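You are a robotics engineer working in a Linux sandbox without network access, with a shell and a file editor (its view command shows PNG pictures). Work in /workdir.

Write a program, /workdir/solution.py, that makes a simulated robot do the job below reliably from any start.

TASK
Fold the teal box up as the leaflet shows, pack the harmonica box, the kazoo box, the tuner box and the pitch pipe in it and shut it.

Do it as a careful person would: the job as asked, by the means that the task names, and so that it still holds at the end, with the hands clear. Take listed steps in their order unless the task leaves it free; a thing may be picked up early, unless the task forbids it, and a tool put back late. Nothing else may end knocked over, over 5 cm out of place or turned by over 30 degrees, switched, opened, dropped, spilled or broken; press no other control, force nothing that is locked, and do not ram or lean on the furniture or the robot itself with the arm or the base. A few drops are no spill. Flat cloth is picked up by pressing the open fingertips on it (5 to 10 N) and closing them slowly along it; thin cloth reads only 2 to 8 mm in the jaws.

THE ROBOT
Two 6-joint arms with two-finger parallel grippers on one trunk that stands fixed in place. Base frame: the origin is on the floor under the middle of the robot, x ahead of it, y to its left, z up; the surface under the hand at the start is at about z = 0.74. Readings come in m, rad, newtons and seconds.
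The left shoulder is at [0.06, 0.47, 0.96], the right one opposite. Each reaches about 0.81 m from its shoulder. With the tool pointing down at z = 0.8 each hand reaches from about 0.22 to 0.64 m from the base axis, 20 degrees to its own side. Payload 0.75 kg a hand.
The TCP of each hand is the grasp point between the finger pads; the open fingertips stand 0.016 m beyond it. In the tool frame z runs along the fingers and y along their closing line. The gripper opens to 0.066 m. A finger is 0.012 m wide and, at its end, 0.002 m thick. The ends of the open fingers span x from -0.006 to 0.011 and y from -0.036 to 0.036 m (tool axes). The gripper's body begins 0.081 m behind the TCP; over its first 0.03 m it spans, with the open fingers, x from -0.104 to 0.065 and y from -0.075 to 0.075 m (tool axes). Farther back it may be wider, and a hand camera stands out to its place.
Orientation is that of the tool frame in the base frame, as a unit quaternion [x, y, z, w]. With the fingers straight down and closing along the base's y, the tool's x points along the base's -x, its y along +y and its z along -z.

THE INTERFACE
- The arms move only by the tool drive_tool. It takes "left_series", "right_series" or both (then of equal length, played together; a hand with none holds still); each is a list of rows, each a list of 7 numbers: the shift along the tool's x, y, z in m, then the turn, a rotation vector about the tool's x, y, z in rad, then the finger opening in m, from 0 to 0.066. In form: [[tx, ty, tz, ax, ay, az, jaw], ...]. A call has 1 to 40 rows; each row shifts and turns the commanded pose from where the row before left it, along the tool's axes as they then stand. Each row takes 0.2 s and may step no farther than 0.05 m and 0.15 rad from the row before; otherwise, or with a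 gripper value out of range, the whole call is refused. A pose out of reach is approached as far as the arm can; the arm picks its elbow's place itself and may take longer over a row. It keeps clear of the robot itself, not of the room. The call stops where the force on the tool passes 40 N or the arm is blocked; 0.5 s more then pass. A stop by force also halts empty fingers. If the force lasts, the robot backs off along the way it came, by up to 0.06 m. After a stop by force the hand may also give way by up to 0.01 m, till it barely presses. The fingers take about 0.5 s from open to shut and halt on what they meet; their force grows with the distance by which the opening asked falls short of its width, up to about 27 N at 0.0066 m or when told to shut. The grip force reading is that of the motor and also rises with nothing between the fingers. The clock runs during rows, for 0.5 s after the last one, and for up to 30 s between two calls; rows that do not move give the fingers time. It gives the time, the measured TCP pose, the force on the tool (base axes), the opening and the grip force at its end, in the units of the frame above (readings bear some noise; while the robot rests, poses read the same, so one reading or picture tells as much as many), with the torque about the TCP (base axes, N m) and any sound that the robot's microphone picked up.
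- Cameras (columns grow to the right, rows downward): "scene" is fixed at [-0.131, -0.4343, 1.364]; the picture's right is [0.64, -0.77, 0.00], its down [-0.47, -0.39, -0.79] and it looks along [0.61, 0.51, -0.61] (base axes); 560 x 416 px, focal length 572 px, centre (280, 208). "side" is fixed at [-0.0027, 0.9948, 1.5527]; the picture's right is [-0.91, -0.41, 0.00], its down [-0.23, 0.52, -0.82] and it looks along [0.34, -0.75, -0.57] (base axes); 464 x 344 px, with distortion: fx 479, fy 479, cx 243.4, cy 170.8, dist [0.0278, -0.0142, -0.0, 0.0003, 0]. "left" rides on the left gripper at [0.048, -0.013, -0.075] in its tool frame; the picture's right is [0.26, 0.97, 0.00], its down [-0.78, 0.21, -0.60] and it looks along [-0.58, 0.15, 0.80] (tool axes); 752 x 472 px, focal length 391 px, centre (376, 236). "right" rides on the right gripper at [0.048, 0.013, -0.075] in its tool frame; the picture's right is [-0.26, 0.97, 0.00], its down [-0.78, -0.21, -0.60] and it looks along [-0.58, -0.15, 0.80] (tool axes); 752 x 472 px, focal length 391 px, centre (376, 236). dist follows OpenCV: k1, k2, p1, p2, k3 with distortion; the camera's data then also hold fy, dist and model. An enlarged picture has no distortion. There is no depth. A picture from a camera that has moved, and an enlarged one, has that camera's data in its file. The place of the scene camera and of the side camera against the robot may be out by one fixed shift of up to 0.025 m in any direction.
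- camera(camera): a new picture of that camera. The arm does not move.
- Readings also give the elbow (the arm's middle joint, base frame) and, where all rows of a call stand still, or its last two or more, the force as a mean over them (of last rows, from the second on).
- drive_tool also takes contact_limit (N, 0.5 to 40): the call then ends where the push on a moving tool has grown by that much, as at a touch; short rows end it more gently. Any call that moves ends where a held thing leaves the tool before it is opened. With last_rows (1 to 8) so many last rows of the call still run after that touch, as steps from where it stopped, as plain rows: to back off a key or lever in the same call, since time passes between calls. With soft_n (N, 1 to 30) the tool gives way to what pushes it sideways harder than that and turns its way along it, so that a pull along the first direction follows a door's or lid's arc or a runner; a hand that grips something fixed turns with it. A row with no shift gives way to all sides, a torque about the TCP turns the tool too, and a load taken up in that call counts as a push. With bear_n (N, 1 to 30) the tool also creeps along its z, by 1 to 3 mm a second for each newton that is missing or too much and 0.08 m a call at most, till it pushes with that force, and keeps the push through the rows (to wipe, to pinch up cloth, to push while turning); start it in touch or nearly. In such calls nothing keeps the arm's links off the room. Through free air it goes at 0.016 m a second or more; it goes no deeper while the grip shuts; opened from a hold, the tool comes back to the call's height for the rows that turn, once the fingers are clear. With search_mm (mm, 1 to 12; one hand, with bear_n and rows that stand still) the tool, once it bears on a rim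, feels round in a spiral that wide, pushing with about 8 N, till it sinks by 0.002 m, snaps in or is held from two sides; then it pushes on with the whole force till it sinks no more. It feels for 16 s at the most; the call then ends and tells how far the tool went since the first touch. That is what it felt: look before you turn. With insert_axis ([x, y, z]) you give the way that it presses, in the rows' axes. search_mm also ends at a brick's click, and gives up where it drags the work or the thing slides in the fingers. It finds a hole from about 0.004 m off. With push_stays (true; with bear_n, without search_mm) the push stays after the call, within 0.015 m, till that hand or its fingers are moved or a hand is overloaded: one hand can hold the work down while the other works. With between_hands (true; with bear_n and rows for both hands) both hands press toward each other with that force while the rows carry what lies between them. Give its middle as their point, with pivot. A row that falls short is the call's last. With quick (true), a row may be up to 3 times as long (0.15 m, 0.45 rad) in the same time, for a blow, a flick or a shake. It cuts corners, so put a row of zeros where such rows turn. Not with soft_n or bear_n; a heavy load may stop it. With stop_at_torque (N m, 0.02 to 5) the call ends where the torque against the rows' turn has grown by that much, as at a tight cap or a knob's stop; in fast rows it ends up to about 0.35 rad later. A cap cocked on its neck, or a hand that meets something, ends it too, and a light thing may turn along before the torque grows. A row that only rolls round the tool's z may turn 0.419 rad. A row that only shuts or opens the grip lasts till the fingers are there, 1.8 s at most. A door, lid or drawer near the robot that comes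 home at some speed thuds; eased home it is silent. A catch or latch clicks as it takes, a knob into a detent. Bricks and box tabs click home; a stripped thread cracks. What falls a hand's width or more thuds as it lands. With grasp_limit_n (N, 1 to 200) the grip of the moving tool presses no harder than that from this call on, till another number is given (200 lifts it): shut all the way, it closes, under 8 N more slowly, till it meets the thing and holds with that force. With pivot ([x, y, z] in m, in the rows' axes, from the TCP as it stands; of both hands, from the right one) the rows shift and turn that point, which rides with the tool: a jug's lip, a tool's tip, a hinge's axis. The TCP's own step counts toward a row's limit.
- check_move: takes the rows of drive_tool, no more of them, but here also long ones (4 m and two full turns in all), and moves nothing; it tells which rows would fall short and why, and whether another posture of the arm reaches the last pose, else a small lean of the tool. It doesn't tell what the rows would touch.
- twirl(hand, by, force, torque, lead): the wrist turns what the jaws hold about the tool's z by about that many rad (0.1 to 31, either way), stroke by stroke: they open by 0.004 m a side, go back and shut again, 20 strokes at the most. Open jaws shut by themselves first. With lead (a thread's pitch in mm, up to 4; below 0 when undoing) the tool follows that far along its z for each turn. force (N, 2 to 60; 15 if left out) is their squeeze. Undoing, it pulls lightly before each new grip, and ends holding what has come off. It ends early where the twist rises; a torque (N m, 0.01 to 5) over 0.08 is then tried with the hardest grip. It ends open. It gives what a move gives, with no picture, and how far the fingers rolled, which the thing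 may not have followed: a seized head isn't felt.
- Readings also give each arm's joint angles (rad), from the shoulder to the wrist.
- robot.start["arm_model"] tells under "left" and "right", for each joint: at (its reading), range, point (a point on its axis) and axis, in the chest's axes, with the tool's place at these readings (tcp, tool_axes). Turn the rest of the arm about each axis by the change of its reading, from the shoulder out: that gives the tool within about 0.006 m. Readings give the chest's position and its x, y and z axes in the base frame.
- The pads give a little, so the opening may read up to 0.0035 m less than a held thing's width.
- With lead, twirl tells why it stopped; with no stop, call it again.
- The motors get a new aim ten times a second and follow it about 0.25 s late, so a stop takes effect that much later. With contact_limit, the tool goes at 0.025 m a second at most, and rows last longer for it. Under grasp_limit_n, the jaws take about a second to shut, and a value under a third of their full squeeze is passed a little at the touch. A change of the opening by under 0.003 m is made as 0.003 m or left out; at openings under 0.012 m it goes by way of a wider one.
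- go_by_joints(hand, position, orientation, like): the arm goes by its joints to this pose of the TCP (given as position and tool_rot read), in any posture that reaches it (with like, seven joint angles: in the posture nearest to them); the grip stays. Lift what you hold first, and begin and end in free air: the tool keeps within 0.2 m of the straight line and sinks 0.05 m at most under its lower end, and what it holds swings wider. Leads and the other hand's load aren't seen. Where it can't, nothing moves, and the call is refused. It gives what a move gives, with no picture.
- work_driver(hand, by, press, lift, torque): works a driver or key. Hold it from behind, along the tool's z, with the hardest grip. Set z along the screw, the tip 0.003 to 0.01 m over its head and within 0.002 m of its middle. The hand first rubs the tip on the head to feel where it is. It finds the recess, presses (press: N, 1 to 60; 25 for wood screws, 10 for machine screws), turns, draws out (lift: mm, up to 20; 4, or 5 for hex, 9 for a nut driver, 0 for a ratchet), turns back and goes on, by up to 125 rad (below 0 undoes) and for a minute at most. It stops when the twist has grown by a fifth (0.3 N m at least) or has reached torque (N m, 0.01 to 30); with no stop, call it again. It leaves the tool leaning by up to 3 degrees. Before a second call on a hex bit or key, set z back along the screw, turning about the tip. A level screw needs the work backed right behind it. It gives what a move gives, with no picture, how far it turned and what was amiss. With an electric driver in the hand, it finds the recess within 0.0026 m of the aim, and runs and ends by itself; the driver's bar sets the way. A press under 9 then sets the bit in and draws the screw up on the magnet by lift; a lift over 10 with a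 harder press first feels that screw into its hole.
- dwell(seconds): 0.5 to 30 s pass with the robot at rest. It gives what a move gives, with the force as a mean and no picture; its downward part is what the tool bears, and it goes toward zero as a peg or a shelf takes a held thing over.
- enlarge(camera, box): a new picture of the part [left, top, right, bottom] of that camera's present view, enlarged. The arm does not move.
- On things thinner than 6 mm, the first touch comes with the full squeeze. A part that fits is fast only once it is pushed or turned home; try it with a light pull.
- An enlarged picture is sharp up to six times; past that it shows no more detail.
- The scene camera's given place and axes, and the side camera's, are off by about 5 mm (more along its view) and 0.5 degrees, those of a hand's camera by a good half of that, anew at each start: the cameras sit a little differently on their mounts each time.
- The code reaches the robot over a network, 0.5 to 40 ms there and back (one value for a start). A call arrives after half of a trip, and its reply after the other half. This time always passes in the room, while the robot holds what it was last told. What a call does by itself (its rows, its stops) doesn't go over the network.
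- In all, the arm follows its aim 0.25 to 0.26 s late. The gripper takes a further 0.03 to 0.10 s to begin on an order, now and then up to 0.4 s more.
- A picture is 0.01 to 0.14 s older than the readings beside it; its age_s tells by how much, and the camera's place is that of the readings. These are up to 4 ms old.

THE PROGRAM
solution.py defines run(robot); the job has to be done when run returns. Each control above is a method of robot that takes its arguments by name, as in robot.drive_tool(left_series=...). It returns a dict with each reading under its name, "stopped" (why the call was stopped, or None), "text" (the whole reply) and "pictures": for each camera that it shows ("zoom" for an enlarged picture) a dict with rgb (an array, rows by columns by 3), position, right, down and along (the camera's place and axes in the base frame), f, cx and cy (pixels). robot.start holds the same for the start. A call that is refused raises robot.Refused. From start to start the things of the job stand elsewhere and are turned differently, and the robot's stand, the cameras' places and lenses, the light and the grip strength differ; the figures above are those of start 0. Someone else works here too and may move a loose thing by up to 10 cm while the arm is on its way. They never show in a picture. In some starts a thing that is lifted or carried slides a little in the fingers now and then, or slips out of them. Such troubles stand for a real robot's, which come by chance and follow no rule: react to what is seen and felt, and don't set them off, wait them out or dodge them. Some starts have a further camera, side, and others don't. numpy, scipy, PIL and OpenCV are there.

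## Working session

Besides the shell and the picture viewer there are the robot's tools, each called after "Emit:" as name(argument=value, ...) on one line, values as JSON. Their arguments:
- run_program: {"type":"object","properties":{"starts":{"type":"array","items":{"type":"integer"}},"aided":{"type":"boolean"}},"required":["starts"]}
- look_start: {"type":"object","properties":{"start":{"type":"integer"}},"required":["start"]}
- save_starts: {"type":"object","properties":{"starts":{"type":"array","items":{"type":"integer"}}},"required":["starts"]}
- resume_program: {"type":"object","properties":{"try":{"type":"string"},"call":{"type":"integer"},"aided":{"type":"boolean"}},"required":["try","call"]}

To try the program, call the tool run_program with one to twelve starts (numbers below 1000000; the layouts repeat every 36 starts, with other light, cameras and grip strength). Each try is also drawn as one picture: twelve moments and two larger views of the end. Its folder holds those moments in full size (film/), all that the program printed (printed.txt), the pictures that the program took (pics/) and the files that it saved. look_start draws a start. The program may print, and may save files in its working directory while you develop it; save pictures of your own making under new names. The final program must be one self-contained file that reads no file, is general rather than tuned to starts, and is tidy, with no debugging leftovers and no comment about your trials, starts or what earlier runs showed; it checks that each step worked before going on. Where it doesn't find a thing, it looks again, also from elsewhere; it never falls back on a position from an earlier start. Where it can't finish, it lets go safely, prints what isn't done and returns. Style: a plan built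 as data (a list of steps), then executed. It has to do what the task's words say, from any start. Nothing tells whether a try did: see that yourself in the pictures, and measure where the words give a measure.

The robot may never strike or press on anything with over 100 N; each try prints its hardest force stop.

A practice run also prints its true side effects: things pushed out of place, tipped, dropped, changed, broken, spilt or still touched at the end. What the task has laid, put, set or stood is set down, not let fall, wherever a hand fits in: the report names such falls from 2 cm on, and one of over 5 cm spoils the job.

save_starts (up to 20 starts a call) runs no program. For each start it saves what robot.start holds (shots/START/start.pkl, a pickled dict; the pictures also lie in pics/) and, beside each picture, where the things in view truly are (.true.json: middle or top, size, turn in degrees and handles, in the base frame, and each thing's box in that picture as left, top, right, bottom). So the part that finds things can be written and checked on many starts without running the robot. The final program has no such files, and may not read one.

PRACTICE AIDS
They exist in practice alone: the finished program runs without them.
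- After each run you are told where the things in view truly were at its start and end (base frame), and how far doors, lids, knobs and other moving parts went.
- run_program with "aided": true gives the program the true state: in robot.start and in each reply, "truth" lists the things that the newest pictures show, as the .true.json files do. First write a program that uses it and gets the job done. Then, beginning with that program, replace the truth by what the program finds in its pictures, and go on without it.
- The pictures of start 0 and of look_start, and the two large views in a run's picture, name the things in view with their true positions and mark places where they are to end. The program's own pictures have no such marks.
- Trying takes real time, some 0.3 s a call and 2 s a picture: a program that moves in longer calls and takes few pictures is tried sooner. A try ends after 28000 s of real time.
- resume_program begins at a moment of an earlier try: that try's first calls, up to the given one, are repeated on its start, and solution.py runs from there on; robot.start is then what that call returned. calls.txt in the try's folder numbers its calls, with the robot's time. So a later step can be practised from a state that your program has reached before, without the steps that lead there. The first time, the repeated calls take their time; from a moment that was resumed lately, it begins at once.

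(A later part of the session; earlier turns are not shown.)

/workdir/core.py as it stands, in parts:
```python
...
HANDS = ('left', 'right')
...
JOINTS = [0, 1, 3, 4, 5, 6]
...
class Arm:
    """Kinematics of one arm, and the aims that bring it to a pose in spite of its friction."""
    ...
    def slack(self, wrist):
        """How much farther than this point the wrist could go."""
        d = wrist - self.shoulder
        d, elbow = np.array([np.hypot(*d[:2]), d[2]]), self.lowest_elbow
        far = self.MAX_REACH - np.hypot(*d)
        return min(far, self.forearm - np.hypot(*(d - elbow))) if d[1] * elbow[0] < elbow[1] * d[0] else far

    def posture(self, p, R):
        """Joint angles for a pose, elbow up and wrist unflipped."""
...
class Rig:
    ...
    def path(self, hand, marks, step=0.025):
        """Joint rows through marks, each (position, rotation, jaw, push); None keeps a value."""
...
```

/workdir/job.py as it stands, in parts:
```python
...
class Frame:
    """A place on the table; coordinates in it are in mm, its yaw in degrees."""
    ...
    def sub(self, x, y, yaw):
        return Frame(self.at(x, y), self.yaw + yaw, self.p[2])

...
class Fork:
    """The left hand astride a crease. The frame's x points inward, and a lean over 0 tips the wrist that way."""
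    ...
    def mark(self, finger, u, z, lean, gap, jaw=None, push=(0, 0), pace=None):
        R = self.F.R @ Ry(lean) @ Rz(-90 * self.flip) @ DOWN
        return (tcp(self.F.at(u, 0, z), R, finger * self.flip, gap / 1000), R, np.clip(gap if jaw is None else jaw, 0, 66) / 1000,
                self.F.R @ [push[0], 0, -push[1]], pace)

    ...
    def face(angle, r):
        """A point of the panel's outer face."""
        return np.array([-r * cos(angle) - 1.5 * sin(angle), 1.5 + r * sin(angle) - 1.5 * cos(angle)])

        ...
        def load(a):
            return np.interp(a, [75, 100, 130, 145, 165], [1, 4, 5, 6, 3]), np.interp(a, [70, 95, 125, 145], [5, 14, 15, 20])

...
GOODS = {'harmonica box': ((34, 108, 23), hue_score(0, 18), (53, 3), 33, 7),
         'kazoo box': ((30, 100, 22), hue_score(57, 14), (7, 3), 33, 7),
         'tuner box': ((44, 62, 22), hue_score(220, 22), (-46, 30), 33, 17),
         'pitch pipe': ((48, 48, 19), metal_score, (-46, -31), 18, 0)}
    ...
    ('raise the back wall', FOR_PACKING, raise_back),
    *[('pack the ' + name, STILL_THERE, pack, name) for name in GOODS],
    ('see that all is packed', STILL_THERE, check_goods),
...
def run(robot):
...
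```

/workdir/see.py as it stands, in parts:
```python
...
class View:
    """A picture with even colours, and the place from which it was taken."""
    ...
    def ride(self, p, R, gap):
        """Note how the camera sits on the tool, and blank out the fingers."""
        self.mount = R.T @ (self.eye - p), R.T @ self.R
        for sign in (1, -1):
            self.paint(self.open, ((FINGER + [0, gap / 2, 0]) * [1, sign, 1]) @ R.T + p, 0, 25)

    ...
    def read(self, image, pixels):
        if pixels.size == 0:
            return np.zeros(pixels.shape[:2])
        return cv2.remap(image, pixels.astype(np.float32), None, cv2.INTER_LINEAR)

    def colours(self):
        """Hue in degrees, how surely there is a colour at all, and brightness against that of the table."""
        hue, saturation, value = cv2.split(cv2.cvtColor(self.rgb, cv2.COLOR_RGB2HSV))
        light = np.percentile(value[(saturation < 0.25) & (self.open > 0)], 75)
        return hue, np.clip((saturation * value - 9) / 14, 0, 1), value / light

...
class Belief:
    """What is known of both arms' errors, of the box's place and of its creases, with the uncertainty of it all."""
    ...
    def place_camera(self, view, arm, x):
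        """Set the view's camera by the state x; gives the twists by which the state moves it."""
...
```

```bash
cd /workdir; sed -n '/== 11/,$p' runs/048_start13/log.txt | cut -c1-190 | sed -n '1,6p;14,42p'
```

```text
640 == 11 turn the left back ear in box 379,200,-1 LS=90 RS=90 FW=89 LF=90 RF=90 LB=-10 RB=-6 WT=93 IW=86 
    place [0.43  0.125] 0 cost 10 slack [66, 15]
646 look46 l 135/142 | LS=89~0.2 sd0.6 err -3,1,1 
659 look47 l 141/152 box 433,124,0 | LS=89~0.3 sd1.3 err -3,2,0 
662 look48 l 184/193 | LB=-9~0.3 sd0.7 err -3,2,0 
673   bears tilt2 right z 52.7 push 17 F [ 0. -1. 21.]
734 == 13 fold the left wing box 432,123,0 LS=90 RS=90 FW=89 LF=90 RF=90 LB=84 RB=86 WT=93 IW=86 
739 look52 l 145/145 | LW=-0~0.7 sd0.8 err -3,2,0 
    touch z -0.7 press 23 F 24 u -0.7 gap 57.4 of 58.3 grip 11
758   fold 38 box 429,123,0 gap 41.7 of 54.7
765 look53 l 140/140 | LW=1~1.4 sd0.9 err -4,2,0 
    touch z -0.9 press 23 F 28 u -1.6 gap 59.6 of 60.8 grip 14
784   fold 38 LW=38 gap 56.0 of 56.8
790 look54 l 123/123 box 426,124,0 LW=14 | LW=13~1.0 sd0.9 err -4,1,0 
    touch z -0.8 press 26 F 25 u 0.0 gap 58.5 of 59.0 grip 8
   STOP stopped in row 11 (left hand): the force on the tool passed its limit at 40 N (the readings are from after the
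806   fold 75 LW=65 gap 48.7 of 47.5
813 look55 l 125/125 LW=31 | LW=31~0.6 sd0.9 err -3,2,0 
    touch z -0.5 press 26 F 27 u -1.1 gap 57.1 of 58.1 grip 6
   STOP stopped in row 13 (left hand): the force on the tool passed its limit at 40 N (the readings are from after the
829   fold 107 LW=105 gap 33.6 of 33.7
837 look56 l 133/134 box 433,118,-5 LW=54 | LW=54~0.5 sd1.0 err -3,2,1 
850   laid 166 LW=168 
859 look57 l 175/177 box 428,119,-4 LW=91 | LW=91~0.4 sd0.9 err -3,1,0 
859 == 14 fold the right wing box 428,119,-4 LS=90 RS=90 FW=89 LF=90 RF=90 LB=84 RB=86 WT=93 IW=86 LW=91 
863 look58 l 82/85 | RW=1~0.6 sd0.7 err -3,1,0 
    touch z -0.8 press 21 F 26 u 0.1 gap 60.2 of 60.9 grip 11
883   fold 38 RW=38 gap 56.6 of 57.3
889 look59 l 104/105 RW=14 | RW=15~1.5 sd0.9 err -5,2,0 
    touch z -0.3 press 19 F 24 u 0.9 gap 64.4 of 63.2 grip 8
906   fold 85 RW=97 gap 40.9 of 48.3
913 look60 l 93/93 box 422,121,-4 RW=39 | RW=40~0.8 sd1.0 err -3,2,0 
    touch z -0.6 press 24 F 30 u -0.9 gap 55.7 of 61.4 grip 0
926   fold 114 RW=118 gap 27.4 of 30.2
933 look61 l 90/90 box 419,122,-4 RW=61 | RW=61~0.5 sd1.0 err -5,2,0 
```

```bash
cd /workdir; sed -n '/== 14/,$p' runs/048_start13/log.txt | cut -c1-520 | sed -n '11,14p;21,30p'; cat > t3.py <<'E'
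import pickle,sys
src=open('core.py').read()+open('see.py').read()+open('job.py').read()
exec(src)
for s,box,off in ((13,(0.414,0.124,-4),1),(13,(0.414,0.124,-4),0),(4,(0.42,0.12,0),1)):
    st=pickle.load(open(f'runs/048_start{s}/rec.pkl','rb'))
    arm=Arm('left',st['start']); x=st['rec'][-1]['x']; arm.offset=x[:6]*off
    print(s,arm.offset.round(3),arm.shoulder,arm.limits.round(2).tolist())
    F=Frame(box[:2],box[2]); fork=Fork(None,F.sub(92.5,211,180),-1,39.5,1.25)
    for a in (61,90,110,120,132,150,166):
        lean=np.clip(a-84,-10,np.interp(a,[150,170],[42,20]))
        m=fork.mark(-1,*fork.face(a,30.5),lean,2)
        print(a,arm.posture(*m[:2]).round(2),round(arm.slack(m[0]-0.2*m[1][:,2]),3))
E
python3 t3.py
```

```text
933 look61 l 90/90 box 419,122,-4 RW=61 | RW=61~0.5 sd1.0 err -5,2,0 
939 TROUBLE box 430,121,-4 tilt1 RW=78 fold_wing:1131 | crease:1112 | lay:1081 | move:1003 | move:227 | play:214 Unreachable("left hand would fall short: row 12, 13 (row 12: the arm can't take that pose from this posture; short by 0.009 m and 0.052 rad; another posture of the arm reaches the last pose)")
950 look62 l 196/201 box 427,121,-3 RW=61 |  sd0.8 err -3,0,0 
958 look63 l 78/84 | RW=61~0.6 sd0.7 err -3,0,0 
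1017 TROUBLE box 449,118,-2 RW=77 fold_wing:1131 | crease:1112 | lay:1081 | move:1003 | move:227 | play:214 Unreachable("left hand would fall short: row 12, 13 (row 12: the arm can't take that pose from this posture; short by 0.006 m and 0.035 rad; another posture of the arm reaches the last pose)")
FAILED run:1838 | carry_out:1739 Failed(Unreachable("left hand would fall short: row 12, 13 (row 12: the arm can't take that pose from this posture; short by 0.006 m and 0.035 rad; another posture of the arm reaches the last pose)"))
1025 == END box 448,118,-1 LS=90 RS=90 FW=89 LF=90 RF=90 LB=84 RB=86 WT=93 IW=86 LW=90 RW=61 
left [  0.4   0.3  -1.2  -7.8  28.7 -27.    0.2  -3.5  -1.4   3.    7.5   0.8]
right [ 10.8   2.4  -5.1 -19.2  15.   -6.7  -1.1  -1.6  -3.9  -1.3   2.1  -0. ]
13 [ 0.     0.    -0.001 -0.008  0.029 -0.028] [0.0602 0.4701 0.9599] [[-3.05, 3.05], [-1.82, 1.22], [0.03, 3.11], [-3.05, 3.05], [-1.83, 2.2], [-3.05, 3.05]]
61 [ 0.28  0.85  1.18  0.04  1.26 -1.35] 0.062
90 [ 0.31  0.62  1.6  -0.03  0.79 -1.28] 0.134
110 [ 0.37  0.49  1.97 -0.49  0.25 -0.8 ] 0.202
120 [ 0.4   0.48  2.12 -1.85  0.17  0.58] 0.211
132 [ 0.42  0.5   2.2  -2.38  0.31  1.14] 0.203
150 [ 0.43  0.51  2.22 -2.43  0.34  1.2 ] 0.198
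166 [ 0.38  0.51  2.03 -0.57  0.2  -0.69] 0.201
13 [ 0.  0. -0. -0.  0. -0.] [0.0602 0.4701 0.9599] [[-3.05, 3.05], [-1.82, 1.22], [0.03, 3.11], [-3.05, 3.05], [-1.83, 2.2], [-3.05, 3.05]]
61 [ 0.28  0.85  1.18  0.04  1.28 -1.37] 0.062
90 [ 0.31  0.62  1.6  -0.04  0.82 -1.3 ] 0.134
110 [ 0.37  0.49  1.97 -0.49  0.28 -0.83] 0.202
120 [ 0.4   0.48  2.12 -1.85  0.2   0.56] 0.211
132 [ 0.42  0.5   2.2  -2.39  0.34  1.11] 0.203
150 [ 0.43  0.51  2.22 -2.44  0.37  1.17] 0.198
166 [ 0.38  0.51  2.03 -0.58  0.23 -0.72] 0.201
4 [ 0.013 -0.002 -0.006 -0.011 -0.019 -0.06 ] [0.0601 0.47   0.96  ] [[-3.05, 3.05], [-1.82, 1.22], [0.03, 3.11], [-3.05, 3.05], [-1.83, 2.2], [-3.05, 3.05]]
61 [ 0.26  0.82  1.25  0.06  1.27 -1.26] 0.071
90 [ 0.3   0.6   1.65 -0.04  0.82 -1.16] 0.142
110 [ 0.37  0.48  2.01 -0.6   0.31 -0.57] 0.207
120 [ 0.41  0.47  2.15 -1.76  0.27  0.61] 0.214
132 [ 0.44  0.49  2.22 -2.22  0.4   1.11] 0.204
150 [ 0.45  0.51  2.24 -2.27  0.43  1.17] 0.198
166 [ 0.39  0.5   2.06 -0.69  0.27 -0.46] 0.205
```

```bash
cd /workdir; ls runs/048_start1/pics | sed -n '76,84p' | tr '\n' ' '; awk '$0 ~ /11(0[0-9]|1[0-9])\./' runs/048_start1/calls.txt | head -30 | cut -c1-200; python3 - <<'E'
import json,glob
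T={}
for f in glob.glob(f'shots/1/pics/*.true.json'):
    for t in json.load(open(f))['things']: T[t['name']]=t
for k in('harmonica box','kazoo box','tuner box','pitch pipe'): print(k,T[k]['centre'],T[k]['yaw'])
E
```

```text
124_left.png 1263_right.json 1263_right.png 1283_right.json 1283_right.png 1303_right.json 1303_right.png 1337_left.json 1337_left.png 1135 1100.0 s drive_tool
1136 1101.0 s dwell
1137 1101.0 s camera
1138 1101.0 s check_move
1139 1103.2 s drive_tool
1140 1104.2 s dwell
1141 1104.2 s camera
1142 1104.3 s check_move
1143 1106.2 s drive_tool
1144 1107.2 s dwell
1145 1107.2 s camera
1146 1107.3 s check_move
1147 1109.0 s drive_tool
1148 1109.0 s check_move
1149 1110.0 s drive_tool
1150 1110.0 s check_move
1151 1110.7 s drive_tool
1152 1110.7 s check_move
1153 1111.4 s drive_tool
1154 1111.4 s check_move
1155 1112.1 s drive_tool
1156 1112.1 s check_move
1157 1112.8 s drive_tool
1158 1112.8 s check_move
1159 1114.0 s drive_tool
1160 1114.0 s check_move
1161 1115.1 s drive_tool
1162 1115.1 s check_move
1163 1116.6 s drive_tool
1164 1117.6 s dwell
harmonica box [0.436, -0.191, 0.759] -112.0
kazoo box [0.504, -0.216, 0.759] -109.0
tuner box [0.365, -0.165, 0.759] -115.0
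pitch pipe [0.577, -0.243, 0.757] -110.0
```

```bash
cd /workdir; for s in 3 4 5 6 7 8 9; do echo "== $s"; sed -n '/== 17/,/== 22/p' runs/048_start$s/log.txt | grep -v "place\|cell 4\|look" | sed 's/ box [0-9].*//; s/   spot[0-9]* //; s/cell 1 merit//; s/ z 0.7../z/; s/tilt 0$//; s/harmonica box/H/; s/kazoo box/K/; s/tuner box/T/; s/pitch pipe/P/; s/pack the //' | tr '\n' ';' | tr -s ' ' | cut -c1-1100; echo; done
```

```text
== 3
1179 == 17 H;H 0.85 err [ 5. -0.] 0z ;1204 gripped tilt 14 gap 33.2 grip 33;1219 TROUBLE pack:1668 Failed('the box is not where it was');H 0.92 err [ 6. -0.] 0z ;1257 gripped tilt 14 gap 33.2 grip 33;1272 TROUBLE pack:1668 Failed('the box is not where it was');H 0.93 err [7. 1.] 0z ;1309 gripped tilt 14 gap 33.2 grip 33;1323 TROUBLE pack:1668 Failed('the box is not where it was');H 0.93 err [ 6. -0.] 0z ;1358 gripped tilt 14 gap 33.2 grip 33;H 0.85 err [9. 5.] -1z ;1372 == 18 K;K 0.84 err [6. 3.] 0z ;1393 gripped tilt 27 gap 28.8 grip 32;K 0.80 err [ 4. -0.] -1z ;1407 == 19 T;T 1.01 err [ 5. -0.] 0z ;1428 gripped tilt 14 gap 42.4 grip 33; STOP stopped in row 3 (right hand): the held thing left the tool; the commanded pose is now the measured one;T 0.99 err [5. 1.] 0z ;1440 gripped tilt 14 gap 42.2 grip 33;T 1.01 err [ 5. -1.] -1z ;1456 == 20 P;P 0.96 err [ 7. -1.] -65z ;1477 gripped tilt 42 gap 46.0 grip 33;P 0.93 err [ 4. -1.] 37z ;1502 gripped tilt 2 gap 46.0 grip 33;P 1.01 err [6. 0.] 33z ;1516 == 21 see that all is packed;H cell 3 merit 0.62 err [7. 1.] 0z ;K cell 3 merit 0.80 er

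== 4
1112 == 17 H;H 0.92 err [-0. -2.] -2z ;1136 gripped tilt 17 gap 33.1 grip 33;H 0.75 err [ 3. -2.] -1z ;1149 == 18 K;K 0.86 err [ 1. -0.] -2z ;1170 gripped tilt 14 gap 28.2 grip 33;K 0.79 err [ 3. -3.] -2z ;1184 == 19 T;T 1.00 err [ 1. -2.] -2z ;1206 gripped tilt 17 gap 42.2 grip 33;T 0.99 err [4. 0.] -1z ;1222 == 20 P;P 0.94 err [ 1. -4.] -47z ;1242 gripped tilt 12 gap 46.2 grip 33;P 0.83 err [ 1. -1.] -51z ;1254 == 21 see that all is packed;H cell 3 merit 0.58 err [11. 0.] 3z ;K cell 3 merit 0.81 err [ 1. -1.] 0z ;T cell 3 merit 1.09 err [3. 2.] 1z ;P cell 3 merit 1.06 err [2. 0.] -47z ;1262 == 22 shut the lid;

== 5
1198 == 17 H;H 0.70 err [ 3. -1.] 0z ;1223 gripped tilt 17 gap 33.1 grip 33;H 0.81 err [3. 1.] 0z ;1239 == 18 K;K 0.60 err [2. 3.] 0z ;1267 gripped tilt 14 gap 28.3 grip 32;K 0.84 err [ 1. -0.] 1z ;1282 == 19 T;T 1.03 err [ 1. -3.] 0z ;1307 gripped tilt 17 gap 42.1 grip 33;T 1.03 err [3. 2.] -1z ;1323 == 20 P;P 0.90 err [ 0. -2.] -66z ;1345 gripped tilt 15 gap 46.2 grip 33;P 0.98 err [2. 1.] -71z ;1358 == 21 see that all is packed;H cell 3 merit 0.67 err [4. 1.] 1z ;K cell 3 merit 0.84 err [ 7. -1.] 0z ;T cell 3 merit 1.01 err [2. 2.] 1z ;P cell 3 merit 1.13 err [ 2. -1.] -66z ;1366 == 22 shut the lid;

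== 6
1105 == 17 H;H 0.87 err [-1. 0.] -1z ;1128 gripped tilt 17 gap 33.2 grip 26;H 0.75 err [3. 5.] -2z ;1144 == 18 K;K 0.69 err [-1. 3.] -1z ;1167 gripped tilt 14 gap 28.4 grip 27;K 0.79 err [-0. 1.] 0z ;1182 == 19 T;T 0.95 err [-1. 1.] -1z ;1205 gripped tilt 17 gap 42.5 grip 26;T 1.05 err [0. 1.] -2z ;1220 == 20 P;P 0.88 err [-2. 0.] -51z ;1242 gripped tilt 9 gap 46.2 grip 26;P 0.86 err [-1. 0.] -55z ;1257 == 21 see that all is packed;H cell 3 merit 0.61 err [7. 3.] -1z ;K cell 3 merit 0.82 err [4. 4.] -5z ;T cell 3 merit 1.00 err [-1. 1.] 0z ;P cell 3 merit 0.97 err [0. 4.] -51z ;1265 == 22 shut the lid;

== 7
1145 == 17 H;H 0.90 err [ 0. -5.] -1z ;1168 gripped tilt 17 gap 33.1 grip 25;H 0.70 err [ 7. -1.] -2z ;1182 == 18 K;K 0.78 err [ 2. -4.] -1z ;1204 gripped tilt 14 gap 28.4 grip 25;K 0.77 err [ 3. -6.] -2z ;1219 == 19 T;T 1.02 err [-0. -5.] -1z ;1240 gripped tilt 17 gap 42.6 grip 25;T 0.99 err [ 3. -4.] -3z ;1257 == 20 P;P 0.84 err [-2. -8.] -41z ;1278 gripped tilt 5 gap 45.8 grip 25;P 0.72 err [ 2. -4.] -47z ;1292 == 21 see that all is packed;H cell 3 merit 0.58 err [14. -1.] -2z ;K cell 3 merit 0.79 err [ 5. -5.] -7z ;T cell 3 merit 1.05 err [ 4. -0.] -3z ;P cell 3 merit 1.04 err [5. 2.] -42z ;1300 == 22 shut the lid;

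== 8
1106 == 17 H;H 0.77 err [ 1. -3.] -1z ;1135 gripped tilt 17 gap 33.2 grip 25;H 0.82 err [ 6. -1.] -1z ;1151 == 18 K;K 0.93 err [-1. -2.] -1z ;1173 gripped tilt 14 gap 28.6 grip 25;K 0.91 err [ 5. -4.] -1z ;1188 == 19 T;T 1.03 err [ 1. -4.] 0z ;1210 gripped tilt 17 gap 42.6 grip 24;T 1.05 err [ 5. -2.] -1z ;1225 == 20 P;P 0.96 err [ 0. -4.] -88z ;1250 gripped tilt 5 gap 45.9 grip 25;P 1.00 err [ 8. -1.] -88z tilt 32;1275 gripped tilt 12 gap 46.3 grip 25;P 0.90 err [ 4. -2.] -89z ;1289 == 21 see that all is packed;H cell 3 merit 0.80 err [9. 0.] 0z ;K cell 3 merit 0.86 err [ 6. -3.] -1z ;T cell 3 merit 1.07 err [ 6. -1.] 1z ;P cell 3 merit 0.99 err [ 5. -4.] -85z ;1297 == 22 shut the lid;

== 9
1073 == 17 H;H 0.29 err [-1. -6.] 0z ;H 0.40 err [-0. -6.] 0z ;1119 gripped tilt 14 gap 33.2 grip 33;H 0.69 err [ 4. -3.] -1z ;1134 == 18 K;K 0.62 err [-1. -5.] 0z ;1157 gripped tilt 14 gap 28.2 grip 33;K 0.79 err [ 1. -7.] -2z ;1171 == 19 T;T 1.02 err [ 0. -5.] 0z ;1195 gripped tilt 17 gap 42.2 grip 33;T 1.02 err [ 3. -4.] -2z ;1212 == 20 P;P 0.90 err [-2. -7.] -69z ;1235 gripped tilt 5 gap 45.6 grip 33;P 0.55 err [ 1. -4.] -72z ;1249 == 21 see that all is packed;H cell 3 merit 0.54 err [ 9. -4.] 2z ;K cell 3 merit 0.79 err [ 5. -3.] -6z ;T cell 3 merit 1.10 err [ 1. -5.] -2z ;P cell 3 merit 0.93 err [ 2. -2.] -68z ;1257 == 22 shut the lid;
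```

```bash
cd /workdir; for s in 4 5 6 7 8 9; do echo "== $s"; sed -n '/== 22/,/== END/p' runs/048_start$s/log.txt | grep -v "place\|bears" | sed 's/^[0-9]* *//; s/ sd[0-9.]*//' | sed '1d' | cut -c1-150; done; grep -h STOP runs/048_start*/log.txt | sed 's/row [0-9]*/row N/' | sort | uniq -c
```

```text
== 4
look101 r 154/172 | BW=30~0.5 LID=2~0.7 err 2,-2,-0 
over tilt2 RB=90 LID=54 
both box 356,87,-21 BW=90 LID=62 FL=68 
behind BW=86 LB=89 
tuck LID=65 FL=114 left 84.4 miss [-1.7 -1.7 -0.2]
tuck BW=90 LID=77 left 82.1 miss [-2.  -3.  -1.3]
opened LID=82 FL=94 
pressed LID=93 FL=87 tip [-19.4 -45.6  45.8]
tell [np.int64(147), np.int64(-34), np.int64(-96), np.int64(8), np.int64(146)]
look103 r 167/186 BW=87 | LID=92~1.1 err 2,-2,-1 
== END box 355,85,-20 LS=90 RS=90 FW=89 BW=87 LF=90 RF=90 LB=89 RB=89 WT=94 IW=85 LID=94 FL=86 LW=89 RW=89 
== 5
look102 r 147/171 | BW=31~0.5 LID=1~0.7 err 2,-1,1 IW-11
over tilt2 LID=53 
both BW=90 LID=62 FL=66 
behind BW=86 LB=89 
tuck FL=116 left 86.0 miss [-1.5 -2.7 -1.7]
tuck BW=90 LID=77 FL=120 left 83.0 miss [-0.7 -6.6 -2.4]
opened box 359,86,-20 LID=80 FL=95 
pressed LID=92 FL=88 tip [-22.1 -43.9  46.8]
tell [np.int64(135), np.int64(-62), np.int64(-74), np.int64(-86), np.int64(176)]
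look104 r 171/180 | LID=91~1.0 err 2,0,1 IW-11
== END box 358,85,-20 LS=90 RS=89 FW=89 BW=90 LF=90 RF=90 LB=90 RB=90 WT=91 IW=88 LID=93 FL=87 LW=90 RW=94 
== 6
look98 r 172/176 | BW=30~0.5 LID=0~0.7 err -1,-0,-0 IW-8
over RB=90 LID=54 
both BW=90 LID=59 FL=70 
behind BW=88 LB=89 
tuck BW=90 FL=120 left 82.9 miss [ 3.  -4.1 -3. ]
tuck LID=77 FL=117 left 82.2 miss [ 2.8 -4.  -2.7]
opened box 358,91,-19 LID=81 FL=94 
pressed LID=93 FL=88 tip [-23.2 -47.1  46. ]
tell [np.int64(143), np.int64(-44), np.int64(-57), np.int64(-82), np.int64(201)]
look100 r 130/136 | LID=92~1.2 err -1,0,-0 IW-8
== END box 358,90,-19 LS=90 RS=90 FW=89 BW=89 LF=90 RF=90 LB=90 RB=90 WT=93 IW=86 LID=94 FL=86 LW=89 RW=94 
== 7
look107 r 179/193 | BW=29~0.5 LID=1~0.7 err 4,-5,-1 
over RB=90 LID=54 
both BW=90 LID=59 FL=68 
behind LB=90 
tuck LID=62 FL=114 left 84.5 miss [ 0.7 -1.7 -0.5]
tuck LID=77 left 82.4 miss [ 0.7 -4.2 -2.1]
opened box 358,89,-18 BW=88 LID=81 FL=94 
pressed LID=93 FL=87 tip [-22.1 -45.3  44.1]
tell [np.int64(143), np.int64(-47), np.int64(-3), np.int64(-64), np.int64(194)]
look109 r 192/194 | LID=92~1.1 err 3,-4,-1 LID-2
== END box 359,89,-18 LS=90 RS=89 FW=89 BW=89 LF=90 RF=90 LB=90 RB=90 WT=92 IW=88 LID=94 FL=86 LW=90 RW=92 
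== 8
look100 r 136/154 | BW=30~0.6 LID=4~0.7 err 5,-3,-0 
over RB=90 LID=54 
both BW=90 LID=61 FL=73 
behind BW=86 LB=89 
tuck BW=90 LID=58 FL=118 left 82.0 miss [-0.5 -3.8 -2.5]
STOP stopped in row 2 (right hand): the held thing left the tool; the commanded pose is now the measured one
tuck LID=78 FL=121 left 81.1 miss [-0.3 -3.2  0.7]
opened box 352,88,-20 LID=82 FL=94 
pressed LID=94 FL=86 tip [-21.2 -44.6  46. ]
tell [np.int64(146), np.int64(-27), np.int64(-92), np.int64(-56), np.int64(151)]
look102 r 129/139 BW=88 | LID=92~1.1 err 4,-2,-0 LID-2
== END box 352,88,-20 LS=90 RS=90 FW=89 BW=88 LF=90 RF=90 LB=89 RB=89 WT=94 IW=85 LID=94 FL=85 LW=91 RW=94 
== 9
look106 r 163/185 | BW=29~0.5 LID=1~0.7 err 2,-6,0 
over tilt1 RB=90 LID=53 
both BW=90 LID=60 FL=67 
behind BW=87 LB=89 
tuck FL=116 left 85.1 miss [-0.3 -2.4 -1. ]
tuck BW=90 LID=76 FL=119 left 82.7 miss [-0.9 -5.2 -3.3]
opened box 356,92,-19 LID=80 FL=94 
pressed LID=93 FL=87 tip [-20.8 -44.4  45.5]
tell [np.int64(129), np.int64(-50), np.int64(-42), np.int64(-64), np.int64(177)]
look108 r 170/186 | LID=89~1.1 err 2,-5,-1 LID-4
== END box 356,91,-19 LS=90 RS=90 FW=89 BW=89 LF=90 RF=90 LB=90 RB=90 WT=93 IW=86 LID=94 FL=86 LW=91 RW=92 
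      1    STOP stopped in row N (left hand): the arm was blocked (hand on something outside); the commanded pose is now the 
     25    STOP stopped in row N (left hand): the force on the tool passed its limit at 40 N (the readings are from after the
      3    STOP stopped in row N (left hand): the force on the tool passed its limit at 40 N (the readings are from after the 
      1    STOP stopped in row N (left hand): the force on the tool passed its limit at 42 N (the readings are from after the
      2    STOP stopped in row N (left hand): the force on the tool passed its limit at 42 N (the readings are from after the 
      4    STOP stopped in row N (left hand): the held thing left the tool; the commanded pose is now the measured one
      1    STOP stopped in row N (right hand): the force on the tool passed its limit at 40 N (the readings are from after th
      1    STOP stopped in row N (right hand): the force on the tool passed its limit at 40 N (the readings are from after the
      2    STOP stopped in row N (right hand): the held thing left the tool; the commanded pose is now the measured one
```

```bash
cd /workdir; for s in 1 3 4 5 6 7 8 9 13; do echo "== $s"; sed -n '/== 9/,/== 11/p' runs/048_start$s/log.txt | grep -v "place\|bears\|look" | sed 's/^[0-9]* *//; s/ sd[0-9.]*//; s/== 9 raise the front wall and roll the inner wall over//; s/== 10 press the tabs home/|/; s/== 11.*box/|/; s/np.int64//g; s/STOP stopped in/STOP/; s/the force on.*/F/; s/ [LR]B=-*[0-9]*//g' | tr '\n' ';' | tr -s ' ' | cut -c1-900; echo; done
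```

```text
== 1
 box 352,178,0 LS=83 RS=85 LF=77 RF=76 WT=16 ;up 14,38 FW=15 WT=37 IW=12 ;up 42,37 RS=83 FW=40 ;up 16,21 FW=16 WT=18 IW=4 ;up 41,37 FW=45 WT=28 IW=8 ;up 88,37 LS=78 RS=79 FW=89 LF=93 RF=93 ;up 87,55 LF=97 RF=97 WT=35 ;up 84,84 FW=92 RF=100 WT=40 IW=14 ;taken LS=90 RS=90 FW=83 LF=89 RF=89 WT=93 gap 43.0;eased WT=90 IW=10 gap 39.5;down box 371,176,0 FW=89 WT=98 IW=60 z 14.4;curl gap 27.0;curl box 376,171,1 WT=69 IW=111 gap 9.0;SOUND heard: click, click;tell [(109), (-59), (-44), (-38)];| box 378,170,1 LS=89 RS=89 FW=90 LF=90 RF=90 WT=81 IW=98 ;| 378,170,1 LS=89 RS=89 FW=89 LF=90 RF=90 WT=92 IW=87 ;

== 3
 box 374,200,0 LS=81 RS=85 LF=77 RF=76 WT=16 ;up 13,35 FW=16 WT=37 IW=9 ;up 42,34 RS=82 FW=42 ;up 16,18 FW=18 WT=19 IW=2 ;up 41,34 FW=48 WT=28 IW=5 ;up 88,34 LS=77 RS=78 FW=91 LF=96 RF=95 ;up 87,55 LF=100 RF=100 WT=38 IW=8 ;up 84,84 LS=90 RS=90 FW=82 LF=92 RF=90 WT=94 ;taken gap 42.0;eased box 366,196,1 FW=87 gap 40.4;STOP row 11 (left hand): the held thing left the tool; the commanded pose is now the measured one;STOP row 3 (left hand): the held thing left the tool; the commanded pose is now the measured one;down box 364,201,0 WT=97 IW=61 z 8.8;curl gap 27.2;curl box 369,197,2 FW=90 WT=72 IW=108 gap 8.6;SOUND heard: click, click;tell [(84), (-64), (-52), (-65)];| box 369,198,2 LS=89 RS=89 FW=90 LF=90 RF=90 WT=81 IW=98 ;| 369,198,2 LS=89 RS=89 FW=89 LF=90 RF=90 WT=92 IW=87 ;

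== 4
 box 361,203,3 LS=82 RS=83 LF=76 RF=76 WT=16 ;up 14,34 FW=14 WT=40 IW=11 ;up 42,33 FW=41 ;up 16,17 FW=17 WT=19 IW=1 ;up 41,33 RS=80 FW=46 WT=29 IW=5 ;up 88,33 LS=77 RS=77 FW=91 LF=95 RF=95 ;up 87,55 LF=101 RF=101 WT=39 IW=8 ;up 84,84 LS=91 RS=90 FW=84 LF=94 RF=93 WT=95 ;taken LF=89 RF=89 IW=11 gap 43.1;eased IW=8 gap 39.6;down box 368,205,0 FW=89 WT=97 IW=61 z 10.0;curl gap 28.1;curl box 374,200,1 WT=69 IW=111 gap 8.9;SOUND heard: click, click;tell [(93), (-60), (-42), (-55)];| box 376,199,2 LS=89 RS=89 FW=90 LF=90 RF=90 WT=81 IW=98 ;| 375,200,2 LS=90 RS=90 FW=89 LF=90 RF=90 WT=93 IW=86 ;

== 5
 box 370,203,0 LS=81 RS=84 LF=77 RF=77 WT=16 ;STOP row 1 (right hand): F;up 13,37 FW=10 WT=37 IW=11 ;up 42,36 FW=35 WT=40 ;up 16,20 FW=12 WT=19 IW=3 ;up 41,36 box 379,197,0 FW=43 WT=33 IW=8 ;up 88,36 LS=77 RS=79 FW=90 LF=95 RF=94 ;up 87,55 LF=101 RF=101 WT=40 ;up 84,84 LS=91 RS=90 FW=83 LF=93 RF=92 WT=93 IW=13 ;taken LF=89 gap 43.0;eased LS=87 RS=87 FW=80 RF=88 WT=83 IW=9 gap 39.6;down LS=90 RS=90 FW=89 WT=97 IW=56 z 21.4;curl gap 26.7;curl box 382,192,0 WT=69 IW=111 gap 9.0;SOUND heard: click, click;tell [(113), (-34), (7), (-38)];| box 384,188,0 LS=89 RS=90 FW=90 LF=90 RF=90 WT=81 IW=98 ;| 384,188,0 LS=89 RS=90 FW=89 LF=90 RF=90 WT=91 IW=88 ;

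== 6
 box 365,207,1 LS=83 RS=83 LF=77 RF=77 WT=16 ;up 14,38 FW=16 WT=37 IW=12 ;up 42,37 FW=41 ;up 16,21 FW=17 WT=18 IW=4 ;up 41,37 FW=48 WT=27 IW=7 ;up 88,37 LS=78 RS=78 FW=92 LF=97 RF=97 WT=30 ;up 87,55 LF=101 RF=101 WT=39 IW=11 ;up 84,84 LS=91 RS=90 FW=84 LF=93 RF=92 WT=94 ;taken LF=89 RF=89 IW=15 gap 42.9;eased IW=12 gap 40.0;STOP row 14 (left hand): the held thing left the tool; the commanded pose is now the measured one;down box 372,201,1 FW=89 WT=97 IW=60 z 10.2;curl gap 28.2;curl box 377,199,2 WT=71 IW=109 gap 8.8;SOUND heard: click, click;tell [(105), (-58), (-44), (-51)];| box 380,198,1 LS=89 RS=90 FW=90 LF=90 RF=90 WT=80 IW=99 ;| 379,199,1 LS=89 RS=89 FW=89 LF=90 RF=90 WT=92 IW=87 ;

== 7
 box 369,202,0 LS=79 RS=85 LF=77 RF=76 WT=8 IW=12 ;up 14,38 FW=16 WT=22 IW=29 ;up 42,37 RS=82 FW=41 ;up 16,21 FW=17 WT=10 IW=14 ;up 41,37 FW=48 WT=16 IW=20 ;up 88,37 LS=76 RS=78 FW=91 LF=94 RF=96 ;up 87,55 LF=102 RF=105 WT=24 IW=28 ;up 84,84 LS=80 RS=81 FW=89 RF=97 WT=48 IW=36 ;taken box 357,180,16 LS=88 RS=88 FW=86 LF=89 RF=89 WT=81 gap 41.8;eased LS=84 WT=60 IW=25 gap 39.4;down tilt7 LS=88 WT=72 IW=56 z 43.5;eased box 356,195,12 FW=81 IW=38 gap 40.6;down box 356,200,10 FW=90 WT=94 IW=66 z 13.1;curl gap 27.8;curl box 372,204,2 WT=70 IW=110 gap 9.0;SOUND heard: click, click;tell [(94), (-63), (-40), (-53)];| box 374,204,1 LS=89 RS=90 FW=90 LF=90 RF=90 WT=80 IW=98 ;| 374,205,1 LS=90 RS=90 FW=89 LF=90 RF=90 WT=92 IW=87 ;

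== 8
 box 369,208,0 LS=85 RS=85 LF=77 RF=77 WT=16 ;up 14,34 FW=10 WT=41 IW=11 ;up 42,33 FW=39 ;up 16,17 FW=14 WT=23 IW=3 ;up 41,33 LS=82 RS=82 FW=45 WT=31 IW=5 ;up 88,33 RS=79 FW=91 LF=95 RF=96 ;up 87,55 LF=99 RF=98 WT=41 IW=10 ;up 84,84 LS=90 RS=90 FW=84 LF=89 RF=89 WT=88 IW=26 ;taken gap 42.1;eased box 370,200,2 IW=20 gap 40.0;down box 370,204,2 FW=89 WT=97 IW=61 z 11.3;curl gap 27.4;curl box 376,200,2 WT=71 IW=110 gap 9.1;SOUND heard: click, click;tell [(97), (-56), (-50), (-67)];| box 378,197,2 LS=90 RS=89 FW=90 LF=90 RF=90 WT=81 IW=98 ;| 378,198,2 LS=90 RS=90 FW=89 LF=90 RF=90 WT=94 IW=85 ;

== 9
 box 357,203,2 LS=82 RS=82 LF=76 RF=77 WT=16 ;up 14,38 FW=13 WT=40 IW=13 ;up 42,37 FW=39 ;up 16,21 FW=16 WT=20 IW=4 ;up 41,37 FW=48 WT=29 IW=7 ;up 88,37 LS=77 RS=78 FW=92 LF=97 RF=97 ;up 87,55 LF=102 RF=102 WT=40 IW=10 ;up 84,84 LS=90 RS=90 FW=84 LF=92 RF=92 WT=94 ;taken RF=89 IW=14 gap 43.1;eased IW=11 gap 39.7;STOP row 9 (left hand): the held thing left the tool; the commanded pose is now the measured one;down box 371,195,1 FW=89 WT=97 IW=61 z 9.3;curl gap 28.2;curl box 377,194,2 WT=71 IW=109 gap 8.7;SOUND heard: click, click;tell [(82), (-68), (-58), (-66)];| box 378,194,2 LS=89 RS=89 FW=90 LF=90 RF=90 WT=80 IW=99 ;| 378,193,2 LS=90 RS=90 FW=89 LF=90 RF=90 WT=93 IW=86 ;

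== 13
 box 376,197,-1 LS=83 RS=81 LF=77 RF=76 WT=15 ;up 13,34 FW=14 WT=38 IW=10 ;up 42,33 FW=42 ;up 16,17 FW=17 WT=18 IW=1 ;up 41,33 FW=47 WT=28 IW=5 ;up 88,33 LS=78 RS=76 FW=92 LF=97 RF=97 ;up 87,55 LF=108 RF=105 WT=43 IW=9 ;up 84,84 LS=91 RS=91 FW=86 LF=97 RF=97 WT=95 ;taken LF=90 RF=90 WT=98 IW=13 gap 43.1;eased WT=93 IW=7 gap 39.8;down box 374,204,-1 FW=89 WT=98 IW=60 z 9.7;curl gap 27.7;curl box 378,201,0 WT=72 IW=108 gap 8.7;SOUND heard: click, click;tell [(102), (-66), (-45), (-55)];| box 380,199,0 LS=89 RS=89 FW=90 LF=90 RF=90 WT=80 IW=99 ;| 379,200,-1 LS=90 RS=90 FW=89 LF=90 RF=90 WT=93 IW=86 ;
```

```bash
cd /workdir; for s in 1 3 4 5 6 7 8 9 13; do echo "== $s: $(sed -n '/== 4/,/== 9/p;/== 13/,/== 16/p' runs/048_start$s/log.txt | grep "look.*~\|STOP\|==\|TROUB" | sed 's/.*== \([0-9]*\).*/ [\1]/; s/.*STOP.*/!/; s/.*TROUBLE.*/TROUBLE/; s/.*look[0-9]* l \(UNSEEN\|BAD\)*.*| \([A-Z]*=-*[0-9]*\).*/\1\2/' | tr '\n' ' ' | sed 's/[A-Z][A-Z]=//g')"; done; sed -n '64,76p' runs/048_start7/log.txt | cut -c1-170
```

```text
== 1:  [4] -0 15 24 29 40 58 83  [5] 83 82 -0 11 29 45 66 86  [6] 82 82 -10 77  [7] 83 -13 76  [8] -0 7 19  [9]  [13] -0 12 ! 34 60 93  [14] 0 15 32 63 92  [15] 0 15 ! 36 57  [16] 
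== 3:  [4] -0 13 21 34 51 56 ! 78  [5] UNSEEN78 79 78 0 11 22 33 39 55 85  [6] 78 78 -6 77  [7] 81 -12 76  [8] -0 6 16  [9]  [13] -1 12 ! 30 ! 54 89  [14] 1 16 32 57 94  [15] 0 14 30 56  [16] 
== 4:  [4] -0 13 30 44 66 ! 81  [5] 81 81 0 14 23 32 51 61 83  [6] 81 81 -3 76  [7] 81 -10 76  [8] -0 7 15  [9]  [13] -0 12 ! 25 39 ! 61 89  [14] 1 16 35 68 90  [15] 0 14 ! 38 ! 56  [16] 
== 5:  [4] -0 14 30 46 61 ! 79  [5] 79 78 -0 11 30 49 62 UNSEEN84 84  [6] 78 78 -6 77  [7] 81 -11 77  [8] 0 8 18  [9]  [13] -0 14 35 71 90  [14] 1 16 38 67 95  [15] -0 1 11 ! 31 ! 55  [16] 
== 6:  [4] -0 13 31 46 65 82  [5] 82 82 0 ! 14 23 37 56 83  [6] 81 81 -10 78  [7] 83 -9 77  [8] -0 8 19  [9]  [13] -0 13 ! 25 53 90  [14] 1 15 31 60 96  [15] -0 1 ! 14 ! 36 58  [16] 
== 7:  [4] -0 13 28 37 52 56 ! 78  [5] 78 78 0 12 23 38 52 58 86  [6] 78 77 UNSEEN11 UNSEEN11 UNSEEN11 UNSEEN11 TROUBLE 77 -1 76  [7] 78 -13 76  [8] -0 9 20  [9]  [13] -0 13 29 ! 55 91  [14] 1 14 32 61 94  [15] -0 ! 14 ! 36 56  [16] 
== 8:  [4] -0 10 28 47 66 ! 74 85  [5] 85 84 0 15 24 38 54 85  [6] 83 82 -11 77  [7] 85 -12 77  [8] -0 8 16  [9]  [13] -0 12 ! 26 54 92  [14] 1 15 27 54 96  [15] -0 14 ! 30 ! 60  [16] 
== 9:  [4] -0 12 29 42 64 ! 80  [5] 81 81 0 15 24 33 52 83  [6] 80 80 -7 77  [7] 82 -9 77  [8] -0 9 18  [9]  [13] -0 13 ! 34 ! 69 91  [14] 1 16 34 62 94  [15] 0 14 ! 36 56  [16] 
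== 13:  [4] -0 14 29 45 66 83  [5] 83 82 0 15 34 50 60 81  [6] 81 81 -10 77  [7] 83 -6 77  [8] -0 7 16  [9]  [13] -0 1 13 ! 31 ! 54 91  [14] 1 15 40 61 TROUBLE 61 TROUBLE 62 TROUBLE 61 TROUBLE  [] 
    place [0.375 0.195] 0 cost 4 slack [15]
375 look33 l 76/90 | LS=78~0.6 sd1.0 err 4,-6,-1 LF+6
388 look34 l 70/87 box 371,200,1 | LS=77~0.9 sd1.7 err 6,-8,-0 LF+13
391 look35 l UNSEEN 115/162 | LF=11~0.8 LS=78~0.4 sd0.9 err 4,-6,-0 LF+13 RF+6
395 look36 l UNSEEN 190/223 | LF=11~0.8 LS=78~0.3 sd0.7 err 4,-5,-0 LF+13
400 look37 l UNSEEN 129/138 | LF=11~0.6 LS=78~0.3 sd0.6 err 5,-5,-0 LF+13
spot box [0.012 0.    0.   ] 0 0.727
408 look41 l UNSEEN 189/233 | LF=11~0.6 LS=78~0.2 sd1.0 err 5,-5,-1 LF+13
408 TROUBLE swing_ear:1155 | inspect:803 Failed('cannot make out the left front ear and left side')
418 look42 l 121/123 |  sd1.0 err 5,-4,-1 LF+13
    place [0.375 0.195] 0 cost 4 slack [15]
425 look43 l 74/87 | LS=77~0.6 sd0.8 err 5,-5,-0 LF+13
428 look44 l 139/159 | LF=-1~0.3 LS=77~0.3 sd0.7 err 4,-5,-1 
```

```bash
cd /workdir; sed -n '/== 17/,/== 18/p' runs/048_start9/log.txt | cut -c1-110 | head -24; python3 - <<'E'
import pickle,glob,re
st=pickle.load(open('runs/048_start9/rec.pkl','rb'))
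fs=sorted(glob.glob('runs/048_start9/pics/*.png'),key=lambda f:int(re.findall(r'/(\d+)_',f)[0]))
print(len(fs),len(st['rec']),fs[:6],[fs[i] for i in range(77,84)])
E
```

```text
1073 == 17 pack the harmonica box box 356,93,-20 LS=90 RS=90 FW=89 BW=31 LF=90 RF=90 LB=85 RB=84 WT=93 IW=86 F
    place [0.36 0.09] -20 cost 0 slack [55, 53, 59, 108]
1078 look74 l 268/287 |  sd0.8 err 1,-6,-0 
   spot76 harmonica box cell 4 merit 0.70 err [ 2. -4.] 4 z 0.759 tilt 0
   spot76 harmonica box cell 4 merit 0.88 err [ 6. -4.] -2 z 0.759 tilt 0
   spot76 harmonica box cell 4 merit 0.55 err [ 14. -48.] 10 z 0.759 tilt 0
   spot77 harmonica box cell 4 merit 0.43 err [-2. -4.] -2 z 0.759 tilt 0
   spot77 harmonica box cell 1 merit 0.29 err [-1. -6.] 0 z 0.759 tilt 0
   spot82 harmonica box cell 4 merit 0.54 err [ 4. -4.] -2 z 0.759 tilt 0
   spot82 harmonica box cell 4 merit 0.83 err [8. 0.] -2 z 0.759 tilt 0
   spot82 harmonica box cell 4 merit 0.40 err [-12.  -4.] -32 z 0.759 tilt 0
   spot82 harmonica box cell 4 merit 0.20 err [48. 40.] -62 z 0.759 tilt 0
   spot82 harmonica box cell 4 merit 1.06 err [ 4. -8.] 4 z 0.759 tilt 0
   spot82 harmonica box cell 4 merit 0.54 err [ 4. -8.] -8 z 0.759 tilt 0
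   spot83 harmonica box cell 4 merit 0.53 err [-0. -4.] -2 z 0.759 tilt 0
   spot83 harmonica box cell 1 merit 0.40 err [-0. -6.] 0 z 0.759 tilt 0
1119   gripped tilt 14 gap 33.2 grip 33
1125 look84 l 245/289 |  sd0.9 err 1,-6,-0 
   spot85 harmonica box cell 4 merit 0.90 err [ 2. -4.] -2 z 0.754 tilt 0
   spot85 harmonica box cell 1 merit 0.69 err [ 4. -3.] -1 z 0.754 tilt 0
1134 == 18 pack the kazoo box box 356,94,-19 LS=90 RS=90 FW=89 BW=30 LF=90 RF=90 LB=85 RB=84 WT=93 IW=86 FL=55
112 108 ['runs/048_start9/pics/077_left.png', 'runs/048_start9/pics/851_left.png', 'runs/048_start9/pics/1243_right.png', 'runs/048_start9/pics/025_left.png', 'runs/048_start9/pics/1454_right.png', 'runs/048_start9/pics/1385_right.png'] ['runs/048_start9/pics/1203_right.png', 'runs/048_start9/pics/976_left.png', 'runs/048_start9/pics/847_left.png', 'runs/048_start9/pics/264_left.png', 'runs/048_start9/pics/695_left.png', 'runs/048_start9/pics/1235_right.png', 'runs/048_start9/pics/129_left.png']
```

```bash
cd /workdir; cat > pv.py <<'E'
"""helpers: views of a recorded run.  from pv import *; V=views('048_start9'); V(77) is the 77th view"""
import pickle,glob,re,os
exec(open('/workdir/core.py').read()+open('/workdir/see.py').read()+open('/workdir/job.py').read())
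def log(*a): pass
def views(run):
    st=pickle.load(open(f'/workdir/runs/{run}/rec.pkl','rb'))
    fs=[f for f in sorted(glob.glob(f'/workdir/runs/{run}/pics/*.png'),key=lambda f:int(os.path.basename(f).split('_')[0])) if not os.path.basename(f).startswith('000')]
    arms={h:Arm(h,st['start']) for h in HANDS}
    def V(n):
        r=st['rec'][n-1]; c=r['camera']; rep=r['reply']
        pic=dict(r['picture'],rgb=cv2.imread(fs[n-1])[:,:,::-1]); v=View(pic,st['gain'][c]); v.file=fs[n-1]; v.r=r
        b=Belief(); b.x,b.P=r['x'].copy(),r['P'].astype(float); v.belief=b
        if c in HANDS:
            v.ride(np.array(rep[c+'_position']),Rot.from_quat(rep[c+'_tool_rot']).as_matrix(),rep[c+'_finger_gap']); v.joints=np.array(rep[c+'_joint angles'])[JOINTS]
            b.place_camera(v,arms[c],b.x); v.arm=arms[c]
        return v
    V.st=st
    return V
E
python3 - <<'E'
from pv import *
out=[]
for run,n in(('048_start9',77),('048_start6',75)):
    v=views(run)(n); s=GOODS['harmonica box'][1](v); h,sure,light=v.colours()
    out.append(np.hstack([np.clip(v.rgb,0,255).astype(np.uint8)[:,:,::-1],cv2.cvtColor(((s+1)*127).astype(np.uint8),cv2.COLOR_GRAY2BGR)]))
    print(v.file,[ (np.round(v.rgb[y,x]),round(h[y,x])) for x,y in((376,150),(376,200),(360,250))])
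cv2.imwrite('tmp/m.png',cv2.resize(np.vstack(out),None,fx=0.7,fy=0.7))
E
```

```text
/workdir/runs/048_start9/pics/1219_right.png [(array([210., 209., 227.], dtype=float32), 242), (array([223., 233., 257.], dtype=float32), 222), (array([189., 141., 148.], dtype=float32), 351)]
/workdir/runs/048_start6/pics/1216_right.png [(array([133.,  80.,  78.], dtype=float32), 2), (array([182., 133., 134.], dtype=float32), 359), (array([216., 118., 113.], dtype=float32), 3)]
```

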